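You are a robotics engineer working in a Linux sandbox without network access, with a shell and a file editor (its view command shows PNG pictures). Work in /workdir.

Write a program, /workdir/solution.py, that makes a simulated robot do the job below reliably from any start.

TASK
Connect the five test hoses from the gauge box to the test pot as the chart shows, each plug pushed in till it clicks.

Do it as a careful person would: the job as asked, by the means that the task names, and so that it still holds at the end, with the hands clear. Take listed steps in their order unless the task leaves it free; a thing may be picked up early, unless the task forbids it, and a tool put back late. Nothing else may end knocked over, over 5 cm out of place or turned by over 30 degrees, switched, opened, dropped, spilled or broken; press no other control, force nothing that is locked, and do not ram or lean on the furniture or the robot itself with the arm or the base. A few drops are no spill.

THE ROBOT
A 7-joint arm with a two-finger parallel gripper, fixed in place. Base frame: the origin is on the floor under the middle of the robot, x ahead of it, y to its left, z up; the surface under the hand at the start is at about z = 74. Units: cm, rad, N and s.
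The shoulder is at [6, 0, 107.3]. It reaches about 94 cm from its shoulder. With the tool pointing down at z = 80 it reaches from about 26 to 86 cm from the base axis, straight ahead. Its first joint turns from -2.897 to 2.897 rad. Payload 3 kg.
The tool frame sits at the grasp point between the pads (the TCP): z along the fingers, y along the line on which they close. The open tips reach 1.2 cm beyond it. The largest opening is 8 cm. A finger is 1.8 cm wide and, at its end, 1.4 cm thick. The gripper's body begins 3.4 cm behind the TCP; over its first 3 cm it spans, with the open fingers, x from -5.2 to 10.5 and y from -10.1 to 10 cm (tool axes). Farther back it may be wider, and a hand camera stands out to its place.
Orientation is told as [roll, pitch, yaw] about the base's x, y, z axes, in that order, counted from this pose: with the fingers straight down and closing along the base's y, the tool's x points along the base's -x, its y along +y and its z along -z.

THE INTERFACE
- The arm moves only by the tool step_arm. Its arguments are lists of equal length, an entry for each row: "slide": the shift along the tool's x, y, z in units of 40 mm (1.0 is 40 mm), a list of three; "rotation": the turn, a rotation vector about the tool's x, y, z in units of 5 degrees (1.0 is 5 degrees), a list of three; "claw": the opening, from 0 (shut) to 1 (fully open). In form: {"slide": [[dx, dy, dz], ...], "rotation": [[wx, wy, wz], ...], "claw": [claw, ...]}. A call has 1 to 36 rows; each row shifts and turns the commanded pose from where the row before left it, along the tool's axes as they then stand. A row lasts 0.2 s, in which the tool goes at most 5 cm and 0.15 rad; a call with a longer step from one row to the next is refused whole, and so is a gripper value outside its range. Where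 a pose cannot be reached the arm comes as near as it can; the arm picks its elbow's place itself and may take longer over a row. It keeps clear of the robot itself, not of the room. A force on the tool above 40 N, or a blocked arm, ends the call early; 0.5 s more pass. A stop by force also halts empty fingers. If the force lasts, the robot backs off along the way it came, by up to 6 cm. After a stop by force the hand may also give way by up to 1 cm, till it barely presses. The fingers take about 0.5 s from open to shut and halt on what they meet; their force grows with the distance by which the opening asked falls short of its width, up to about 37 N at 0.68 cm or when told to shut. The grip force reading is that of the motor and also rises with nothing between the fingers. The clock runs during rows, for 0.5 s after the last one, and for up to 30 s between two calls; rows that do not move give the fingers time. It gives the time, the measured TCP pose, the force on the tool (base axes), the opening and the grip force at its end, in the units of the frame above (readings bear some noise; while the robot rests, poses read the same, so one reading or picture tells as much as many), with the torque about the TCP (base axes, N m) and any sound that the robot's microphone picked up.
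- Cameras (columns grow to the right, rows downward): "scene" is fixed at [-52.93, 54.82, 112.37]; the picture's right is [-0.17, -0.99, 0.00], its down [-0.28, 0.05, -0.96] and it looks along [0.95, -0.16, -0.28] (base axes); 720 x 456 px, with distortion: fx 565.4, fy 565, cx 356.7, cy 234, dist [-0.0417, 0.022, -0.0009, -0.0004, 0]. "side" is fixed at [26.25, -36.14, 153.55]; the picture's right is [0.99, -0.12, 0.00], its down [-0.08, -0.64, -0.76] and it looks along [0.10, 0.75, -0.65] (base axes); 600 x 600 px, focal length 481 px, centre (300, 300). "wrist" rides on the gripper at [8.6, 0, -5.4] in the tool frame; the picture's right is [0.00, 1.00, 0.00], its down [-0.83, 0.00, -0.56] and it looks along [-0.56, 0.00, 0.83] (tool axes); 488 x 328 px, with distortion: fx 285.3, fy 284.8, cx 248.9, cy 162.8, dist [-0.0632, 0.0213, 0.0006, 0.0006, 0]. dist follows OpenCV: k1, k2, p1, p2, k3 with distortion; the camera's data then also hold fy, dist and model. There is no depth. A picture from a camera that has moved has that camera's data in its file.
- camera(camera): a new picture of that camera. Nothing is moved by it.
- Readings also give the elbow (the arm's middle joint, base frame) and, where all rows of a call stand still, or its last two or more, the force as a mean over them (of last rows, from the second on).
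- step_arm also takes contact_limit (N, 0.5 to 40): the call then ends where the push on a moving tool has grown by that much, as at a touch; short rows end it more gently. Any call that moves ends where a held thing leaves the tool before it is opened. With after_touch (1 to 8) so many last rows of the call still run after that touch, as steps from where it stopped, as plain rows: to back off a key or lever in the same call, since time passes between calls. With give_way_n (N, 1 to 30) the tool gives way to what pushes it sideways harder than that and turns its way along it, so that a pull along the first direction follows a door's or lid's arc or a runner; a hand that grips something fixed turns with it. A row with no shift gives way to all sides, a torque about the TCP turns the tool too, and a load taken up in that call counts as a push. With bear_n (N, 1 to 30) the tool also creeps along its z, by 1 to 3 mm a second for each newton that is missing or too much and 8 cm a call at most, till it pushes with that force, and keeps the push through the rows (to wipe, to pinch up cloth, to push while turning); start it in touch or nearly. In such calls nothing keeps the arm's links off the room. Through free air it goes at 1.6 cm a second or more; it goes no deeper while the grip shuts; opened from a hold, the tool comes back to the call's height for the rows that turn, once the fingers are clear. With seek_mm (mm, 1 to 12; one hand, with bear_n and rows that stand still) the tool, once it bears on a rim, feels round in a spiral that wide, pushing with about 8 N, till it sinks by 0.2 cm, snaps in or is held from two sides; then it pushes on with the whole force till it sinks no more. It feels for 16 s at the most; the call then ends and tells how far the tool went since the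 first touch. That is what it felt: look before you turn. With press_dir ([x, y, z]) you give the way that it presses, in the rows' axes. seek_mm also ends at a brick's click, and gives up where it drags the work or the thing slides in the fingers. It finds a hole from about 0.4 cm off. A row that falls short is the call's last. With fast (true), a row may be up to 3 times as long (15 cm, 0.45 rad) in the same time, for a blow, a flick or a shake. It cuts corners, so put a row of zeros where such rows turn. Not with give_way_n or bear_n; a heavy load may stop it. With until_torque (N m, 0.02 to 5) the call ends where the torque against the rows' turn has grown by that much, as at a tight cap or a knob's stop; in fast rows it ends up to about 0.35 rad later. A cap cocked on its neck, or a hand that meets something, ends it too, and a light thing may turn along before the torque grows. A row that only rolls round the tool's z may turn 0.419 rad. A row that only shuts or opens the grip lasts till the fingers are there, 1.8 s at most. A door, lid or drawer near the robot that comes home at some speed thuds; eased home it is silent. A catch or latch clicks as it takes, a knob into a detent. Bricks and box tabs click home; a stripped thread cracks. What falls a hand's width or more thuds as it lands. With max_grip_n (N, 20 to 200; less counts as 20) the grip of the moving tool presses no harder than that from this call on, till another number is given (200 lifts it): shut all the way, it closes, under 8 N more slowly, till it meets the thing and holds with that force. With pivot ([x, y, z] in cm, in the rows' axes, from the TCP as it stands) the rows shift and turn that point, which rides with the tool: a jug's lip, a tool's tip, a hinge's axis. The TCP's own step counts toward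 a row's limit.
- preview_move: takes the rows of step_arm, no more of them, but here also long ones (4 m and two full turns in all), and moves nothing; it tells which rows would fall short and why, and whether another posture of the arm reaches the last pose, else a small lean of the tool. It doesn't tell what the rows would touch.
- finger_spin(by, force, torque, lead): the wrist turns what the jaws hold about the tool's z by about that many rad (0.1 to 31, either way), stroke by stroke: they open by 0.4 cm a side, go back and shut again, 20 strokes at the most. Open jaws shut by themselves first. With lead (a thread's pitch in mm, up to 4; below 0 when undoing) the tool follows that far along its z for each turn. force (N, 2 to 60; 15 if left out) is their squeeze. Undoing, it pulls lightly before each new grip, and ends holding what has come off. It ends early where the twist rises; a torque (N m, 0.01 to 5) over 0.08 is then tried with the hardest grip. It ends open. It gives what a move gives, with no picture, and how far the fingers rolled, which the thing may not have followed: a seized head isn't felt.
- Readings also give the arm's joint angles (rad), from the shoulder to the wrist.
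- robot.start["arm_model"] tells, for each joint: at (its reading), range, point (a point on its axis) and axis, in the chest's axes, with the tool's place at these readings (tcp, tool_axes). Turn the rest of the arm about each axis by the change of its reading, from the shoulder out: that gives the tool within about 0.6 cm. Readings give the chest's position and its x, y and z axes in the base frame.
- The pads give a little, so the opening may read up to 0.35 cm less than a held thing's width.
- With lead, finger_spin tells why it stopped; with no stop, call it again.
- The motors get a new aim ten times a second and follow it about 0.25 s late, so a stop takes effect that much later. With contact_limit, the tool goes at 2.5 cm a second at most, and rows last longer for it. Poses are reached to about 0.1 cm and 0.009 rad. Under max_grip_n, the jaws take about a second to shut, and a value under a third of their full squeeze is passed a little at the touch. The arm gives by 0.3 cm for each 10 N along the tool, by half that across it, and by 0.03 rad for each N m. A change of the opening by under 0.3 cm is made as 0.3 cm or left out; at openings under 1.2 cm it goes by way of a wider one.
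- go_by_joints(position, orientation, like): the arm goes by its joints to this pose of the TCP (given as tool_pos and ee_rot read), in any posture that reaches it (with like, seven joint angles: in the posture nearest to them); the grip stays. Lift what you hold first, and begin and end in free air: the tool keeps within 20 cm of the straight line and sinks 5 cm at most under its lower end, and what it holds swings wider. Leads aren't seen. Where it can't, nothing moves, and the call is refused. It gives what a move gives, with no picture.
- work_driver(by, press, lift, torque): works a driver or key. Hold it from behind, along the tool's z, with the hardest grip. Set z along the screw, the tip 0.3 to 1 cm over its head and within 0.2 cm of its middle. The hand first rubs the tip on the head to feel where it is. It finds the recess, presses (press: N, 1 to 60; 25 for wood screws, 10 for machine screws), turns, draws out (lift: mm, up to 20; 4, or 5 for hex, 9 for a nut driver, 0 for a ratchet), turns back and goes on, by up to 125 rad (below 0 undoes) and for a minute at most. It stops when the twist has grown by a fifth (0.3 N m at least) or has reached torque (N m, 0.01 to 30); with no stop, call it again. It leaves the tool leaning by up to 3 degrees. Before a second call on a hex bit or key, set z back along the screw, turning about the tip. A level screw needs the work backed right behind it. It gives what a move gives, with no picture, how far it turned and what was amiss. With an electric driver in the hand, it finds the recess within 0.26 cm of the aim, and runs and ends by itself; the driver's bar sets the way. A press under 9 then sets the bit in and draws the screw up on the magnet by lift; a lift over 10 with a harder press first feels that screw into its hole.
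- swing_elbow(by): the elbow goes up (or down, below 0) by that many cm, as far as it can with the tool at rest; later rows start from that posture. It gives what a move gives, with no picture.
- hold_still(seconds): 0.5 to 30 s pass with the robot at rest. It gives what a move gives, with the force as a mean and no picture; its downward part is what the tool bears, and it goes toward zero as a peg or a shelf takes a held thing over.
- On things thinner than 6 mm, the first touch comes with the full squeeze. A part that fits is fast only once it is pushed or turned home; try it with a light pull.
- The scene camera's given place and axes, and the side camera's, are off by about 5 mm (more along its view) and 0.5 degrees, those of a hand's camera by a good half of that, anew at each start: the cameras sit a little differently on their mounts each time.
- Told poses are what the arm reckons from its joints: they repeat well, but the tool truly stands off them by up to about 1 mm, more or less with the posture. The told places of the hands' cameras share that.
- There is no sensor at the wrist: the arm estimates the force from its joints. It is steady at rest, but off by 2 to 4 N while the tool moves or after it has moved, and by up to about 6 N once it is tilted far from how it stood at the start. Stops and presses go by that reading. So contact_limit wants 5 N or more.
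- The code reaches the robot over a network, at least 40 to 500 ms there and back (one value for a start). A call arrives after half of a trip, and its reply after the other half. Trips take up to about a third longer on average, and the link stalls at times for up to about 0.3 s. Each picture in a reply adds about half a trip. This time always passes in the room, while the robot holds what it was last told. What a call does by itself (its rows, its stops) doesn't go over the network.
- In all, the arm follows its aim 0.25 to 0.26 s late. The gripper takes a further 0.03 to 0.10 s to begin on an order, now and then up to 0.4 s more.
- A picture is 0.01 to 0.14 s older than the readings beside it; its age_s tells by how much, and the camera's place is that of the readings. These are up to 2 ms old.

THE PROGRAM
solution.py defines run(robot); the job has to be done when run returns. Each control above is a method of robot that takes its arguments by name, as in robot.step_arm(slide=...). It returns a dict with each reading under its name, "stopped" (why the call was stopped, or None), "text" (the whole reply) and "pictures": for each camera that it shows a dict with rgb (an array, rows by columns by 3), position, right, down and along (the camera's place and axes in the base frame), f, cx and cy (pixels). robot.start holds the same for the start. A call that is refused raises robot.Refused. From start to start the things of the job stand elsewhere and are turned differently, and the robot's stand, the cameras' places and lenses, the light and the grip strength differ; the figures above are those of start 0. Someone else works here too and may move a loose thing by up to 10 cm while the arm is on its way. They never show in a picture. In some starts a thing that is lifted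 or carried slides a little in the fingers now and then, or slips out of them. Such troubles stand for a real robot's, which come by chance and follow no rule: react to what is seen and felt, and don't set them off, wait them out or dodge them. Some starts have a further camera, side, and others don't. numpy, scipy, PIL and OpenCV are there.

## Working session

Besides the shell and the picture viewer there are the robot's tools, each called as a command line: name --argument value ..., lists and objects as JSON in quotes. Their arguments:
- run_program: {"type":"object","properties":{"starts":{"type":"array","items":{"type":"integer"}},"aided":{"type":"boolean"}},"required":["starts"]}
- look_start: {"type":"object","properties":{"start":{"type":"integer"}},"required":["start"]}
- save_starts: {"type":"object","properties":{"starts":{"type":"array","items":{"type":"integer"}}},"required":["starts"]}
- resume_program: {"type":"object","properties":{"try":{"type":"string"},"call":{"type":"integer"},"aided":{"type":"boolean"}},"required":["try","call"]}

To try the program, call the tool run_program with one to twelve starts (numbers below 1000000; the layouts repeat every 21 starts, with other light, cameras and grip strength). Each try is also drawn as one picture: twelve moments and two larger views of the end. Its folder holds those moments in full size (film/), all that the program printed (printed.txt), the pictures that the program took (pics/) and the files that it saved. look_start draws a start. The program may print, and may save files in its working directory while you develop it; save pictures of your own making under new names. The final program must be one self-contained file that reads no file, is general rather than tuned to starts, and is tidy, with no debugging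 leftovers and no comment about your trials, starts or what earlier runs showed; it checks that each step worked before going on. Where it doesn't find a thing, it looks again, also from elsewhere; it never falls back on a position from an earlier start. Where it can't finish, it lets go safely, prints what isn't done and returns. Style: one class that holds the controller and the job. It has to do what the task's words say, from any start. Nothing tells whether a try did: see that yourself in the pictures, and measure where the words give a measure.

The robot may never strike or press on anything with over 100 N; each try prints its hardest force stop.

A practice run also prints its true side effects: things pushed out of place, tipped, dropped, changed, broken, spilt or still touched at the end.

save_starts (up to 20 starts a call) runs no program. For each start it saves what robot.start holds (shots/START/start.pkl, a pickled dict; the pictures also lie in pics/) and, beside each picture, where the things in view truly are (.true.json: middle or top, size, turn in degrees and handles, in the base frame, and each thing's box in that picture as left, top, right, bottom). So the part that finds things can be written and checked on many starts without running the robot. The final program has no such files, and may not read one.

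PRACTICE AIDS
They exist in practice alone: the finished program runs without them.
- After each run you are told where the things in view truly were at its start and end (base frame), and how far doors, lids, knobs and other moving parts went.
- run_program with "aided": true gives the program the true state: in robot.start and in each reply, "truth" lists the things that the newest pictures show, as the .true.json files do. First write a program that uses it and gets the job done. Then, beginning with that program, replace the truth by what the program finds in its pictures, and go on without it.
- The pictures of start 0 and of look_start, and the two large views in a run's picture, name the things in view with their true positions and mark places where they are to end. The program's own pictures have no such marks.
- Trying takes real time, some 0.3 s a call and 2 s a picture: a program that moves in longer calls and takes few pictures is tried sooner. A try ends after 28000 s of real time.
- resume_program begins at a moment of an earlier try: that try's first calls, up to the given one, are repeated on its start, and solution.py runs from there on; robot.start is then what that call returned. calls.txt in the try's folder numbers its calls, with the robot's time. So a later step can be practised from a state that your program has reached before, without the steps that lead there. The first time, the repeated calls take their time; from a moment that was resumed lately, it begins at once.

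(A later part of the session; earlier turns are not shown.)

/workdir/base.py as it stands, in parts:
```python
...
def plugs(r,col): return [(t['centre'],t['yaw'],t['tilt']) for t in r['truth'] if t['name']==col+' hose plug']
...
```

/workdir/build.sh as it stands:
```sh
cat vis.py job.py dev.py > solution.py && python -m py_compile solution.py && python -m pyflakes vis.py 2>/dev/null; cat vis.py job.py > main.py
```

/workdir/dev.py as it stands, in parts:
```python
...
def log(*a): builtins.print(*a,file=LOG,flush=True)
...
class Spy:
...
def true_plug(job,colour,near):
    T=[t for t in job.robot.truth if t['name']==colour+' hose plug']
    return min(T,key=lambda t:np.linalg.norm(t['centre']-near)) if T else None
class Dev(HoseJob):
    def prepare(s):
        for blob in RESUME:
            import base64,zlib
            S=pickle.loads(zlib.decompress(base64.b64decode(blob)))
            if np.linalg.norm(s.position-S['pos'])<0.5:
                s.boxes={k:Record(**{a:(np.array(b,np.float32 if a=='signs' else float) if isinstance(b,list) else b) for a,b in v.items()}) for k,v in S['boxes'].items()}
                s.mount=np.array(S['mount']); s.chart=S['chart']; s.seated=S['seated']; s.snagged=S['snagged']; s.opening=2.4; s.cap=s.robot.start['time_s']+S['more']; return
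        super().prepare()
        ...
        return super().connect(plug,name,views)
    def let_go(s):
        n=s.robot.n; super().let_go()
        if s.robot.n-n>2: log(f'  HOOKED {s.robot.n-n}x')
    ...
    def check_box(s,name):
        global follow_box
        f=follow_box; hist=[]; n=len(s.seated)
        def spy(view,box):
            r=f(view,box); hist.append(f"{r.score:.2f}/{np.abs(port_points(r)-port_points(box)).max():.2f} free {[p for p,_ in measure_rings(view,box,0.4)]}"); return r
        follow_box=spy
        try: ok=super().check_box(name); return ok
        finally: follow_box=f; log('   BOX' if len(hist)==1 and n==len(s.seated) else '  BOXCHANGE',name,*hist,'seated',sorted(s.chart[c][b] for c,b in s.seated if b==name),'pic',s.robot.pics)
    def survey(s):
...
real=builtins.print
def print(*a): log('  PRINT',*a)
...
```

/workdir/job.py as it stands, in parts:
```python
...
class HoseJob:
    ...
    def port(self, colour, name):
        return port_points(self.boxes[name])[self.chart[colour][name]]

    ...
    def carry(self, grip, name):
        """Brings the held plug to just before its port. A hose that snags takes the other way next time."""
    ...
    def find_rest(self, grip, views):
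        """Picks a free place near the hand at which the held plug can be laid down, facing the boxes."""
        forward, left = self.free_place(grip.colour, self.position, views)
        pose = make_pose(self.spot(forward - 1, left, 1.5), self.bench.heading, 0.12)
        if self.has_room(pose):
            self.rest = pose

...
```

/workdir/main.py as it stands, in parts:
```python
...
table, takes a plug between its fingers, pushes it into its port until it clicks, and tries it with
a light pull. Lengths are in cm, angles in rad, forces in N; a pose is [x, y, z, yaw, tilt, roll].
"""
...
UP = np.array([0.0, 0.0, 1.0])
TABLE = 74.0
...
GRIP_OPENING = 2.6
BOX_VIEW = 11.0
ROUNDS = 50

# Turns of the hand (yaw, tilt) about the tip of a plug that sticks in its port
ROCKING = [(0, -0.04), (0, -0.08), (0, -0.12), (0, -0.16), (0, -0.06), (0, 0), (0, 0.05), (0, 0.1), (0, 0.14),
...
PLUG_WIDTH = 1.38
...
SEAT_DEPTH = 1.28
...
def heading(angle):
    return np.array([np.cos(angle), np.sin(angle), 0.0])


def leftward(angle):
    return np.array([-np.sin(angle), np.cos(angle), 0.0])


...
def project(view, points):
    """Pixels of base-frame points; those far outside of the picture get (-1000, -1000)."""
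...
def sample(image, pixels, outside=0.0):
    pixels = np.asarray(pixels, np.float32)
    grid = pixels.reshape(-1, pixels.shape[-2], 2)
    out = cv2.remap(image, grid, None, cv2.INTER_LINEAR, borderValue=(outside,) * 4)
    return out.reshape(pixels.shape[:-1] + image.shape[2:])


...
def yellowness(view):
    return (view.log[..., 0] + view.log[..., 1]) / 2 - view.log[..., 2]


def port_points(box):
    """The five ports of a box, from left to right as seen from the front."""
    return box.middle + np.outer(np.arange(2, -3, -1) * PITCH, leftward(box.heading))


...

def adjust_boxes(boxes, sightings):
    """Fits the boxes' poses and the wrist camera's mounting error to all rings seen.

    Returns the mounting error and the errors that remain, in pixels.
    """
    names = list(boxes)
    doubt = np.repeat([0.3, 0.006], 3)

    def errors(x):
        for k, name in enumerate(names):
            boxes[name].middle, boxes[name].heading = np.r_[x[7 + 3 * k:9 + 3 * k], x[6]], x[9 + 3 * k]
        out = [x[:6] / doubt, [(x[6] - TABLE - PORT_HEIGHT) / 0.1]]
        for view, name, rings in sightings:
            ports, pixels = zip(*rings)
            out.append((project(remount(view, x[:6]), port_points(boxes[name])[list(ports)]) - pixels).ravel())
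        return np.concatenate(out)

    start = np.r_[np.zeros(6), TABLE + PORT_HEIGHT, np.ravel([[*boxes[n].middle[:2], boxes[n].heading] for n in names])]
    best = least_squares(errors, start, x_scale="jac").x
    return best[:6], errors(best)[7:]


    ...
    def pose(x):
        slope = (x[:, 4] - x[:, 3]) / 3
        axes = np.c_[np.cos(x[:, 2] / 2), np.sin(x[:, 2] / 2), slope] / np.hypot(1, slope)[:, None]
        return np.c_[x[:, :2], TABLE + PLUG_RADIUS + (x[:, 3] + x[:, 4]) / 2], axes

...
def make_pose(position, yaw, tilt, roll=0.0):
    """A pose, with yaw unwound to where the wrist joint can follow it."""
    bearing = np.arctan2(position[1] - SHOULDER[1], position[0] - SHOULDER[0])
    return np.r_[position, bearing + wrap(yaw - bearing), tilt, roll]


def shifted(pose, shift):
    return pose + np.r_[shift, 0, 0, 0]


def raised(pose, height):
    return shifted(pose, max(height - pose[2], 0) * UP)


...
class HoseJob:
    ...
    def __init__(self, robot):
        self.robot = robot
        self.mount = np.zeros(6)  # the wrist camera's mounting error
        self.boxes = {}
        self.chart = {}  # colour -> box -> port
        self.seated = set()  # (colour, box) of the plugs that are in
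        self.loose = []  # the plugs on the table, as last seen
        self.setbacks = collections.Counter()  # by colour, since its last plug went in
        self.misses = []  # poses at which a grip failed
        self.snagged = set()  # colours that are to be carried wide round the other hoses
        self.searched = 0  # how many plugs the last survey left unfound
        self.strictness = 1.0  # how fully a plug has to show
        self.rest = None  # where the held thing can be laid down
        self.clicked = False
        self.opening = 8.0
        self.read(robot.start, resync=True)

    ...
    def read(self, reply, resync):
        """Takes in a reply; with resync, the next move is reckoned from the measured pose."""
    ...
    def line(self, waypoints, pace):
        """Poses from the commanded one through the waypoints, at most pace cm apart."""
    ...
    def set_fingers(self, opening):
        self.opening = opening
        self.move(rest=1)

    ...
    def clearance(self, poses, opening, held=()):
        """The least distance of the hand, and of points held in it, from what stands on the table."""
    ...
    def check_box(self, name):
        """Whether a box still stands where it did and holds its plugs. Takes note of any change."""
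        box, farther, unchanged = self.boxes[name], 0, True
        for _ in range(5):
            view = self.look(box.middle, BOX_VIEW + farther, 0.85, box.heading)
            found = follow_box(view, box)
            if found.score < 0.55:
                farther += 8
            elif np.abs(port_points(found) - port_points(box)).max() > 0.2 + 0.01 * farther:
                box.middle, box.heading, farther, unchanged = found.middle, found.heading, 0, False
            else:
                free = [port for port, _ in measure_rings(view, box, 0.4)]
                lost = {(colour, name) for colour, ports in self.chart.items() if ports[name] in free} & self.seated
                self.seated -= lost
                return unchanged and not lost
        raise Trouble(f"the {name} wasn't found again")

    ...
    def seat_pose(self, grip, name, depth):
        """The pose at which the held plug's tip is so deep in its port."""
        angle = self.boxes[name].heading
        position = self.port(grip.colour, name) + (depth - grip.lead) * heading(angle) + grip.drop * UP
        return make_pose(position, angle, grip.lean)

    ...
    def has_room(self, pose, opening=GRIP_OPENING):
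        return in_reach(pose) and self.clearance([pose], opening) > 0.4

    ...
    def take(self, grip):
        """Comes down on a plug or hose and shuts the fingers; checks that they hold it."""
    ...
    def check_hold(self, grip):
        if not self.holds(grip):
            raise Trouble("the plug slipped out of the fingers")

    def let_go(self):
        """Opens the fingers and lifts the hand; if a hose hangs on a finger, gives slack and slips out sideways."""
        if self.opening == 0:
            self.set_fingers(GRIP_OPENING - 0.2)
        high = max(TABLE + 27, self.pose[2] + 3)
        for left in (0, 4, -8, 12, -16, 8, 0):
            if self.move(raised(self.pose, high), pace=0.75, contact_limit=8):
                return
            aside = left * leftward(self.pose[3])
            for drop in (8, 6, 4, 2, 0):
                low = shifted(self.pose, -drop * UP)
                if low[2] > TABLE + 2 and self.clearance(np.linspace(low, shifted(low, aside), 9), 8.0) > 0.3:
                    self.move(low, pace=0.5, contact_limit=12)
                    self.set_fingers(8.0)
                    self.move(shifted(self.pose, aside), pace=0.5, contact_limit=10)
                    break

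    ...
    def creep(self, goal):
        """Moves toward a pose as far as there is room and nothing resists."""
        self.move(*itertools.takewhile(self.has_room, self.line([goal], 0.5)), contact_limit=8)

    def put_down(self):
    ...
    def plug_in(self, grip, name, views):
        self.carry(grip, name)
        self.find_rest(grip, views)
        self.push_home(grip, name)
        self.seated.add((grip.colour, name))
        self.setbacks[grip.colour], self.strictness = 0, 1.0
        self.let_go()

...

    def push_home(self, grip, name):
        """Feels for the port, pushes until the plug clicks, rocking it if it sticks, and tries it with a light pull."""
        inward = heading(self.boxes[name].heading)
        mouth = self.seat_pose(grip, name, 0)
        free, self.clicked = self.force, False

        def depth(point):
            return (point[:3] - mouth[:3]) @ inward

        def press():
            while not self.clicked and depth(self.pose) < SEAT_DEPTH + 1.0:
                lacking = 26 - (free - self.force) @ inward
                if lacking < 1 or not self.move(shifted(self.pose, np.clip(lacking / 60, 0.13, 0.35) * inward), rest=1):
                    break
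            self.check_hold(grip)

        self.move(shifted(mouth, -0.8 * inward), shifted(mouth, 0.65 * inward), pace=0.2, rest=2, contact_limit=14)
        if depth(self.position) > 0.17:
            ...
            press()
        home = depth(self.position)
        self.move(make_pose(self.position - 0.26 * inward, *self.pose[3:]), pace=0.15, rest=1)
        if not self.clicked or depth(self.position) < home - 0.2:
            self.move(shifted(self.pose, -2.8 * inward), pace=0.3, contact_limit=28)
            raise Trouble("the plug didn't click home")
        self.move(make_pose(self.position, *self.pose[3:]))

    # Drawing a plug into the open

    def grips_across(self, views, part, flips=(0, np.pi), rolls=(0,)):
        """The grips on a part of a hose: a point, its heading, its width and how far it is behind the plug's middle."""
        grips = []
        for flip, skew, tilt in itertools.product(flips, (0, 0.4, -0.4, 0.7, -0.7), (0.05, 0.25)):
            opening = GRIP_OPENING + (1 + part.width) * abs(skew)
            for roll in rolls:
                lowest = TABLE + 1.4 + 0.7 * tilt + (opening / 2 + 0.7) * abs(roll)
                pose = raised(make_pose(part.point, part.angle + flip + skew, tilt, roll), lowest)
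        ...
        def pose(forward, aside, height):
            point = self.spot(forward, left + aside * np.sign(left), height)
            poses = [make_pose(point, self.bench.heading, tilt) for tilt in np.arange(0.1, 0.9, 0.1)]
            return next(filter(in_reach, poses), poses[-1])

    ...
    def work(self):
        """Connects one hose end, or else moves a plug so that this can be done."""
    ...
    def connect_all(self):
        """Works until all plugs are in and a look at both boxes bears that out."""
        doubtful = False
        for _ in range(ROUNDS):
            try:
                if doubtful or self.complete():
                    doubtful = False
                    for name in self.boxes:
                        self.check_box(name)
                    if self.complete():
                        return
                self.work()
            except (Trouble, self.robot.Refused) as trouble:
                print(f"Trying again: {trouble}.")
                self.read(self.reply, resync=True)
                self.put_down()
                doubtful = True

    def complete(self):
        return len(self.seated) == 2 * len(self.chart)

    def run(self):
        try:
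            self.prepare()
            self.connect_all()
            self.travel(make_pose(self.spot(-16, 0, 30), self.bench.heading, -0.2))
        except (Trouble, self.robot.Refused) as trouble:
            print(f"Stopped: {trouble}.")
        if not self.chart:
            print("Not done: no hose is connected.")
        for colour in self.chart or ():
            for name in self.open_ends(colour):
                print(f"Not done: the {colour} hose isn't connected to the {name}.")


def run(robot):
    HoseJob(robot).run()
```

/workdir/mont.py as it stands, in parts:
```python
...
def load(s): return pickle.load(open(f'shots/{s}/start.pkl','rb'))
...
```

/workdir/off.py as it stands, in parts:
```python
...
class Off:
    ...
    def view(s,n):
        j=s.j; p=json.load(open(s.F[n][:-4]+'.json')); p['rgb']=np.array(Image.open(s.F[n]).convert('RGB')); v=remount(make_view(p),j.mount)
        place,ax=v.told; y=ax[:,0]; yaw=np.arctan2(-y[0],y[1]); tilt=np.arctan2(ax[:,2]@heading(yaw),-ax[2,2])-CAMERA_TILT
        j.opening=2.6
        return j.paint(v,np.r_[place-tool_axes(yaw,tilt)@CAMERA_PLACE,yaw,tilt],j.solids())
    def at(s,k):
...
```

```bash
cd /workdir && cp job.py job_026.py && cp vis.py vis_026.py && python - <<'E'
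s=open('vis.py').read()
s=s.replace('''def adjust_boxes(boxes, sightings):''','''def stands_out(view, box, port):
    """Whether the box's face shows between the brass of a plug's collar and the brass of its port's ring."""
    point, left = port_points(box)[port], leftward(box.heading)
    turns = np.arctan2((view.place - point) @ UP, (view.place - point) @ left) + np.linspace(-0.5, 0.5, 7)
    spokes = np.outer(np.cos(turns), left) + np.outer(np.sin(turns), UP)
    bands = [np.multiply.outer(np.linspace(*radii, 7), spokes) for radii in ((0.35, 0.65), (0.6, 0.9), (1.2, 1.4))]
    gap, ring, face = sample(yellowness(view), project(view, point + np.array(bands))).mean(2)
    return gap.min() - face.mean() < 0.6 * (ring.max() - face.mean())


def adjust_boxes(boxes, sightings):''')
s=s.replace('''a light pull. Lengths are in cm, angles in rad, forces in N; a pose is [x, y, z, yaw, tilt, roll].''','''a light pull. At the end it looks at all ports and presses home any plug that a hose has tugged at.
Lengths are in cm, angles in rad, forces in N; a pose is [x, y, z, yaw, tilt, roll].''')
open('vis.py','w').write(s)

s=open('job.py').read()
def rep(a,b):
    global s
    assert s.count(a)==1,a
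    s=s.replace(a,b)
rep('''        self.seated = set()  # (colour, box) of the plugs that are in
''','''        self.seated = {}  # (colour, box) of the plugs that are in -> the grip that put them there
        self.proud = {}  # box -> the colours of its plugs that seemed to stand out a little
''')
rep('''                lost = {(colour, name) for colour, ports in self.chart.items() if ports[name] in free} & self.seated
                self.seated -= lost
                return unchanged and not lost
''','''                ports = {colour: self.chart[colour][name] for colour, owner in self.seated if owner == name}
                lost = [self.seated.pop((colour, name)) for colour in ports if ports[colour] in free]
                self.proud[name] = [colour for colour in ports if stands_out(view, box, ports[colour])]
                return unchanged and not lost
''')
rep('''        self.seated.add((grip.colour, name))
''','''        self.seated[grip.colour, name] = grip
''')
rep('''        def press():
            while not self.clicked and depth(self.pose) < SEAT_DEPTH + 1.0:
                lacking = 26 - (free - self.force) @ inward
                if lacking < 1 or not self.move(shifted(self.pose, np.clip(lacking / 60, 0.13, 0.35) * inward), rest=1):
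                    break
            self.check_hold(grip)

''','')
s=s.replace("            press()\n","            self.press(grip, name, free)\n")
rep('''    def push_home(self, grip, name):
''','''    def press(self, grip, name, free):
        """Pushes the held plug in, step by step, until it clicks or the force has grown firm from the free one."""
        inward = heading(self.boxes[name].heading)
        deepest = self.seat_pose(grip, name, SEAT_DEPTH + 1.0)
        while not self.clicked and (deepest - self.pose)[:3] @ inward > 0:
            lacking = 26 - (free - self.force) @ inward
            if lacking < 1 or not self.move(shifted(self.pose, np.clip(lacking / 60, 0.13, 0.35) * inward), rest=1):
                break
        self.check_hold(grip)

    def push_home(self, grip, name):
''')
rep('''    # Drawing a plug into the open
''','''    def press_again(self, colour, name):
        """Grips a plug that has been tugged a little way out of its port and presses it home."""
        grip = self.seated[colour, name]
        grip.pose, grip.opening = self.seat_pose(grip, name, SEAT_DEPTH - 0.3), GRIP_OPENING
        self.take(grip)
        self.clicked = False
        self.press(grip, name, self.force)
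        self.move(make_pose(self.position, *self.pose[3:]))
        self.let_go()

    # Drawing a plug into the open
''')
rep('''                    self.set_fingers(8.0)
                    self.move(shifted''','''                    self.release(8.0)
                    self.move(shifted''')
rep('''            self.set_fingers(GRIP_OPENING - 0.2)
            self.move(raised(self.pose, TABLE + 4.3), pace=0.75, contact_limit=8)
            openings = (wide for wide in (8.0, 6.0, 4.0) if self.clearance([self.pose], wide) > 0.3)
            self.set_fingers(next(openings, self.opening))
''','''            self.release(GRIP_OPENING - 0.2)
            self.move(raised(self.pose, TABLE + 4.3), pace=0.75, contact_limit=8)
            openings = (wide for wide in (8.0, 6.0, 4.0) if self.clearance([self.pose], wide) > 0.3)
            self.release(next(openings, self.opening))
''')
rep('''    def let_go(self):
''','''    def release(self, opening):
        """Opens the fingers, and gives way to a hose that is taut over one of them."""
        self.set_fingers(opening)
        for _ in range(3):
            pull = self.force * [1, 1, 0]
            if np.linalg.norm(pull) > 5:
                self.creep(shifted(self.pose, 4 * pull / np.linalg.norm(pull)))

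    def let_go(self):
''')
rep('''        self.move(*itertools.takewhile(self.has_room, self.line([goal], 0.5)), contact_limit=8)
''','''        opening, way = max(self.opening, GRIP_OPENING), self.line([goal], 0.5)
        self.move(*itertools.takewhile(lambda pose: self.has_room(pose, opening), way), contact_limit=8)
''')
rep('''        """Works until all plugs are in and a look at both boxes bears that out."""
        doubtful = False
        for _ in range(ROUNDS):
            try:
                if doubtful or self.complete():
                    doubtful = False
                    for name in self.boxes:
                        self.check_box(name)
                    if self.complete():
                        return
                self.work()
''','''        """Works until all plugs are in and a look at both boxes bears that out."""
        doubtful, presses = False, collections.Counter()
        for _ in range(ROUNDS):
            try:
                if doubtful or self.complete():
                    doubtful = False
                    for name in self.boxes:
                        self.check_box(name)
                if not self.complete():
                    self.work()
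                    continue
                ends = [(colour, name) for name in self.boxes for colour in self.proud[name]]
                ends = [end for end in ends if presses[end] < PRESSES]
                if not ends:
                    return
                for end in ends:
                    presses[end] += 1
                    self.press_again(*end)
''')
rep('''                print(f"Not done: the {colour} hose isn't connected to the {name}.")
''','''                print(f"Not done: the {colour} hose isn't connected to the {name}.")
        for name, colours in self.proud.items():
            for colour in colours:
                print(f"Not sure: the {colour} plug may not be fully home in the {name}.")
''')
open('job.py','w').write(s)
s=open('vis.py').read()
rep("ROUNDS = 50\n","ROUNDS = 50\nPRESSES = 2\n")
open('vis.py','w').write(s)

s=open('dev.py').read()
rep("s.seated=S['seated'];","s.seated={e:Record(colour=e[0],width=PLUG_WIDTH,lean=0.12,lead=3.85,drop=0.71) for e in S['seated']};")
rep("""'seated',sorted(s.chart[c][b] for c,b in s.seated if b==name),'pic',s.robot.pics)""","""'seated',sorted(s.chart[c][b] for c,b in s.seated if b==name),'pic',s.robot.pics,s.proud.get(name) or '')""")
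rep('''    def let_go(s):''','''    def press_again(s,colour,name):
        log(f'  AGAIN {colour} {name} t{s.robot.t}'); f=heading(s.boxes[name].heading); hist=[]; mv=s.move; g=s.seated[colour,name]; m=s.seat_pose(g,name,0)
        def move(*a,**k):
            r=mv(*a,**k)
            if s.opening==0: hist.append(f"{(s.position-m[:3])@f:.2f}/{-s.force@f:.0f}{'*' if 'heard' in s.reply else ''}")
            return r
        s.move=move
        try: super().press_again(colour,name)
        finally: del s.move; log('  PRESSED',' '.join(hist))
    def release(s,opening):
        p=s.position; super().release(opening)
        if np.linalg.norm(s.position-p)>0.3: log(f'  SLACK op {opening} moved {np.linalg.norm(s.position-p):.1f} F {s.force}')
    def let_go(s):''')
open('dev.py','w').write(s)
E
grep -n "seated" job.py | cut -c1-150; sh build.sh; awk 'length>120' main.py; python -m pyflakes main.py
cat > t34.py <<'E'
from off import *
R=pickle.load(open('tmp/depths2.pkl','rb')); import random
random.seed(1)
def share(p): 
    face=p[-5:].mean(); return (p[5:12].min()-face)/(p[10:17].max()-face)
S=[r for r in R if share(r[6])<0.66]+random.sample(R,60); bad=0; O={}
for r in S:
    o=O.get(r[0]) or O.setdefault(r[0],Off(r[0])); j=o.j
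    a=stands_out(o.view(r[3]),j.boxes[r[1]],j.chart[r[2]][r[1]])
    if a!=(share(r[6])<0.6): print(r[:4],a,round(share(r[6]),2))
print(len(S))
last={}
for r in R: last[r[:3]]=share(r[6])
print([(k[0],k[1][0],k[2],round(v,2)) for k,v in last.items() if v<0.6], len({k[0] for k in last}))
E
python t34.py
```

```text
78:        self.seated = {}  # (colour, box) of the plugs that are in -> the grip that put them there
135:        """The boxes and the seated plugs, each as a box's frame and two opposite corners in it."""
139:        for colour, name in self.seated:
298:                ports = {colour: self.chart[colour][name] for colour, owner in self.seated if owner == name}
299:                lost = [self.seated.pop((colour, name)) for colour in ports if ports[colour] in free]
325:        return [name for name in self.chart[colour] if (colour, name) not in self.seated]
353:            missing = 2 * len(self.chart) - len(self.seated) - len(plugs)
596:        self.seated[grip.colour, name] = grip
619:            crosses = any(low - 2 < self.port_places(colour)[name] < high + 2 for colour, name in self.seated)
677:        grip = self.seated[colour, name]
722:        """The grips along a hose that is followed from its seated plug's boot, or else from its foremost point."""
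728:                 for name, box in self.boxes.items() if (colour, name) in self.seated]
756:        anchors = [left for name, left in self.port_places(colour).items() if (colour, name) in self.seated]
802:        """Draws a hose's loose end out from where it is hidden or can't be reached, without straining a seated end."""
880:        return len(self.seated) == 2 * len(self.chart)
135
[('019_start212', 't', 'black', np.float32(0.43)), ('019_start214', 't', 'yellow', np.float32(0.33)), ('019_start227', 't', 'yellow', np.float32(0.54)), ('019_start229', 'g', 'black', np.float32(0.26)), ('019_start252', 't', 'yellow', np.float32(0.51)), ('020_start258', 't', 'yellow', np.float32(0.4)), ('020_start271', 'g', 'black', np.float32(0.5)), ('020_start296', 'g', 'yellow', np.float32(0.3)), ('020_start296', 't', 'red', np.float32(0.57)), ('020_start296', 't', 'yellow', np.float32(0.18)), ('020_start296', 't', 'black', np.float32(0.53)), ('021_start298', 't', 'yellow', np.float32(0.44)), ('021_start311', 't', 'yellow', np.float32(0.37)), ('023_start335', 't', 'yellow', np.float32(0.39)), ('024_start340', 't', 'yellow', np.float32(0.41)), ('026_start422', 'g', 'yellow', np.float32(0.24)), ('026_start437', 't', 'yellow', np.float32(0.54))] 70
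python3.13: No module named pyflakes
```

```bash
cd /workdir && python - <<'E'
s=open('job.py').read()
a='''                ports = {colour: self.chart[colour][name] for colour, owner in self.seated if owner == name}
                lost = [self.seated.pop((colour, name)) for colour in ports if ports[colour] in free]
                self.proud[name] = [colour for colour in ports if stands_out(view, box, ports[colour])]
'''
b='''                plugs = {self.chart[colour][name]: colour for colour, owner in self.seated if owner == name}
                lost = [self.seated.pop((plugs.pop(port), name)) for port in free if port in plugs]
                self.proud[name] = [colour for port, colour in plugs.items() if stands_out(view, box, port)]
'''
assert a in s
open('job.py','w').write(s.replace(a,b))
E
sh build.sh && cat >> solution.py <<'E'

class Exp(Dev):
    def plug_in(s,grip,name,views):
        s.carry(grip,name); s.find_rest(grip,views); s.push_home(grip,name)
        s.seated[grip.colour,name]=grip
        f=heading(s.boxes[name].heading); m=s.seat_pose(grip,name,0)
        def st(tag):
            s.check_box(name); t=true_plug(s,grip.colour,s.port(grip.colour,name)); real(tag,s.proud,sorted(s.seated),t and (t['centre'],t['yaw'],t['tilt'],s.robot.pics))
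        for goal in (0.12,0.22,0.5):
            home=(s.position-m[:3])@f
            for k in range(25):
                s.move(shifted(s.pose,-0.07*f),rest=1)
                if (s.position-m[:3])@f<home-goal: break
            real('pulled',round(home-(s.position-m[:3])@f,2))
            s.move(make_pose(s.position,*s.pose[3:]),rest=2); s.let_go(); st('out')
            if (grip.colour,name) not in s.seated: break
            s.press_again(grip.colour,name); st('in')
            if goal<0.5: s.take(grip)
        raise KeyError('end')
def run(robot):
    j=Exp(Spy(robot))
    try: j.run()
    except KeyError: pass
E
```

```text
(no output)
```

run_program --starts '[2,4]' --aided true

```text
start 2: the program ran to its end; ended at 257 s after 136 calls; force stops 0; side effects: none; picture: runs/028_start2/film.png
truly, at the start (base frame, cm): red test hose middle [35.4, 40.8, 74.4]; red hose plug middle [48.6, 49.5, 74.7], turned -69.0 degrees; red hose plug middle [51.3, 42.1, 74.7], turned -73.0 degrees; yellow test hose middle [33.7, 19.7, 74.3]; yellow hose plug middle [45.8, 21.4, 74.7], turned -110.0 degrees; yellow hose plug middle [41.7, 10.6, 74.7], turned -110.0 degrees; blue test hose middle [41.2, -16.9, 74.3]; blue hose plug middle [57.0, -16.1, 74.7], turned -102.0 degrees; blue hose plug middle [55.3, -23.9, 74.7], turned -102.0 degrees; green test hose middle [29.5, -1.0, 74.2]; green hose plug middle [40.0, 5.0, 74.7], turned -88.0 degrees; green hose plug middle [40.3, -6.5, 74.7], turned -88.0 degrees; black test hose middle [39.9, 32.0, 74.4]; black hose plug middle [50.3, 37.8, 74.8], turned -91.0 degrees; black hose plug middle [50.8, 26.2, 74.7], turned -88.0 degrees; test pot middle [63.3, 1.0, 80.4], turned -92.0 degrees
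truly, at the end (base frame, cm): red test hose middle [35.4, 40.8, 74.4]; red hose plug middle [48.6, 49.5, 74.7], turned -69.0 degrees; red hose plug middle [51.3, 42.1, 74.7], turned -73.0 degrees; yellow test hose middle [41.0, 26.3, 75.4]; yellow hose plug middle [55.2, 33.1, 78.1], turned -90.0 degrees; yellow hose plug middle [41.9, 9.9, 74.8], turned -159.0 degrees; blue test hose middle [41.2, -16.9, 74.3]; blue hose plug middle [57.0, -16.1, 74.7], turned -102.0 degrees; blue hose plug middle [55.3, -23.9, 74.7], turned -102.0 degrees; green test hose middle [29.5, -1.0, 74.2]; green hose plug middle [40.0, 5.0, 74.7], turned -88.0 degrees; green hose plug middle [40.3, -6.5, 74.7], turned -88.0 degrees; black test hose middle [39.9, 32.0, 74.4]; black hose plug middle [50.4, 38.2, 74.8], turned -89.0 degrees; black hose plug middle [50.8, 26.2, 74.8], turned -89.0 degrees; gauge box middle [63.0, 28.5, 80.4], turned -90.0 degrees
pulled 0.18
out {'gauge box': ['yellow']} [('yellow', 'gauge box')] ([55.0, 33.1, 78.2], -90.0, 90, 17)
in {'gauge box': []} [('yellow', 'gauge box')] ([55.2, 33.1, 78.2], -90.0, 91, 18)
pulled 0.27
out {'gauge box': ['yellow']} [('yellow', 'gauge box')] ([55.0, 33.1, 78.2], -89.0, 90, 19)
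in {'gauge box': []} [('yellow', 'gauge box')] ([55.2, 33.1, 78.2], -91.0, 91, 20)
pulled 0.69
out {'gauge box': ['yellow']} [('yellow', 'gauge box')] ([54.6, 33.1, 78.0], -90.0, 94, 21)
in {'gauge box': []} [('yellow', 'gauge box')] ([55.2, 33.1, 78.1], -90.0, 93, 22)

start 4: the program ran to its end; ended at 235 s after 137 calls; force stops 0; side effects: none; picture: runs/028_start4/film.png
truly, at the start (base frame, cm): red test hose middle [3.2, 57.9, 74.3]; red hose plug middle [6.7, 73.7, 74.7], turned -22.0 degrees; red hose plug middle [13.5, 69.3, 74.7], turned -27.0 degrees; yellow test hose middle [29.9, 41.2, 74.3]; yellow hose plug middle [31.1, 53.3, 74.7], turned -34.0 degrees; yellow hose plug middle [40.7, 46.7, 74.7], turned -34.0 degrees; blue test hose middle [56.5, 26.2, 74.3]; blue hose plug middle [66.6, 38.3, 74.7], turned -54.0 degrees; blue hose plug middle [71.3, 31.8, 74.7], turned -54.0 degrees; green test hose middle [25.0, 35.5, 74.4]; green hose plug middle [32.4, 45.1, 74.8], turned -66.0 degrees; green hose plug middle [37.2, 34.6, 74.7], turned -66.0 degrees; black test hose middle [13.0, 54.3, 74.4]; black hose plug middle [17.0, 64.6, 74.8], turned -55.0 degrees; black hose plug middle [25.6, 57.2, 74.7], turned -52.0 degrees; gauge box middle [33.7, 67.6, 80.4], turned -46.0 degrees
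truly, at the end (base frame, cm): red test hose middle [3.2, 57.9, 74.3]; red hose plug middle [6.7, 73.7, 74.7], turned -22.0 degrees; red hose plug middle [13.5, 69.3, 74.8], turned -27.0 degrees; yellow test hose middle [23.4, 51.8, 75.3]; yellow hose plug middle [24.6, 65.2, 78.1], turned -44.0 degrees; yellow hose plug middle [38.9, 48.3, 74.8], turned -85.0 degrees; blue test hose middle [56.5, 26.2, 74.3]; blue hose plug middle [66.6, 38.3, 74.7], turned -54.0 degrees; blue hose plug middle [71.3, 31.8, 74.7], turned -54.0 degrees; green test hose middle [24.4, 37.2, 74.4]; green hose plug middle [31.1, 48.3, 74.8], turned -58.0 degrees; green hose plug middle [37.1, 34.7, 74.8], turned -74.0 degrees; black test hose middle [13.0, 54.3, 74.4]; black hose plug middle [16.9, 64.8, 74.8], turned -54.0 degrees; black hose plug middle [25.6, 57.2, 74.8], turned -52.0 degrees; gauge box middle [33.7, 67.6, 80.4], turned -46.0 degrees
pulled 0.19
out {'gauge box': ['yellow']} [('yellow', 'gauge box')] ([24.8, 65.5, 78.2], -46.0, 91, 17)
in {'gauge box': []} [('yellow', 'gauge box')] ([24.9, 65.6, 78.2], -46.0, 91, 18)
pulled 0.32
out {'gauge box': ['yellow']} [('yellow', 'gauge box')] ([24.7, 65.4, 78.2], -47.0, 91, 19)
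in {'gauge box': []} [('yellow', 'gauge box')] ([24.9, 65.6, 78.2], -46.0, 90, 20)
pulled 0.78
out {'gauge box': ['yellow']} [('yellow', 'gauge box')] ([24.5, 65.0, 77.9], -44.0, 95, 21)
in {'gauge box': ['yellow']} [('yellow', 'gauge box')] ([24.6, 65.2, 78.1], -44.0, 92, 22)
```

```bash
cd /workdir && sh build.sh; grep -h "AGAIN\|PRESSED\|BOX" runs/028_*/log.txt | cut -c1-200
```

```text
   BOX gauge box 0.99/0.00 free [0, 1, 2, 3, 4] seated [] pic 13 
   BOX gauge box 0.99/0.00 free [0, 2, 3, 4] seated [1] pic 17 ['yellow']
  AGAIN yellow gauge box t112.5
  PRESSED 1.02/3 1.03/10 1.23/15 1.24/19 1.24/25 1.24/28 1.23/4
   BOX gauge box 0.98/0.04 free [0, 2, 3, 4] seated [1] pic 18 
   BOX gauge box 0.99/0.00 free [0, 2, 3, 4] seated [1] pic 19 ['yellow']
  AGAIN yellow gauge box t169.7
  PRESSED 1.02/1 1.04/10 1.28/12 1.29/18 1.29/23 1.30/27 1.29/4
   BOX gauge box 0.99/0.00 free [0, 2, 3, 4] seated [1] pic 20 
   BOX gauge box 0.99/0.00 free [0, 2, 3, 4] seated [1] pic 21 ['yellow']
  AGAIN yellow gauge box t228.3
  PRESSED 1.05/1 1.10/9 1.21/14 1.28/18 1.34/21 1.36/22 1.72/19 1.72/24 1.72/5
   BOX gauge box 0.99/0.00 free [0, 2, 3, 4] seated [1] pic 22 
   BOX gauge box 0.99/0.00 free [0, 1, 2, 3, 4] seated [] pic 13 
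   BOX gauge box 0.99/0.00 free [0, 2, 3, 4] seated [1] pic 17 ['yellow']
  AGAIN yellow gauge box t101.5
  PRESSED 0.96/1 0.97/8 1.19/14 1.19/21 1.19/24 1.20/27 1.19/2
   BOX gauge box 0.99/0.00 free [0, 2, 3, 4] seated [1] pic 18 
   BOX gauge box 0.99/0.00 free [0, 2, 3, 4] seated [1] pic 19 ['yellow']
  AGAIN yellow gauge box t154.1
  PRESSED 1.05/2 1.12/11 1.34/11 1.34/19 1.34/23 1.35/27 1.35/31 1.34/6
   BOX gauge box 0.99/0.00 free [0, 2, 3, 4] seated [1] pic 20 
   BOX gauge box 0.99/0.00 free [0, 2, 3, 4] seated [1] pic 21 ['yellow']
  AGAIN yellow gauge box t210.4
  PRESSED 1.06/1 1.12/8 1.20/13 1.28/18 1.34/20 1.40/24 1.42/25 1.41/4
   BOX gauge box 0.99/0.00 free [0, 2, 3, 4] seated [1] pic 22 ['yellow']
```

```bash
cd /workdir && sed -i 's/^PRESSES = 2/PRESSES = 3/' vis.py && sh build.sh && awk 'length>120' main.py; tail -3 solution.py | cut -c1-100
```

```text
    log('END',len(j.seated),'t',j.robot.t,dict(j.setbacks))
    real('seated',len(j.seated),'t',j.robot.t)
    pickle.dump(dict(boxes=j.boxes,mount=j.mount,bench=j.bench,chart=j.chart,seated=j.seated),open('
```

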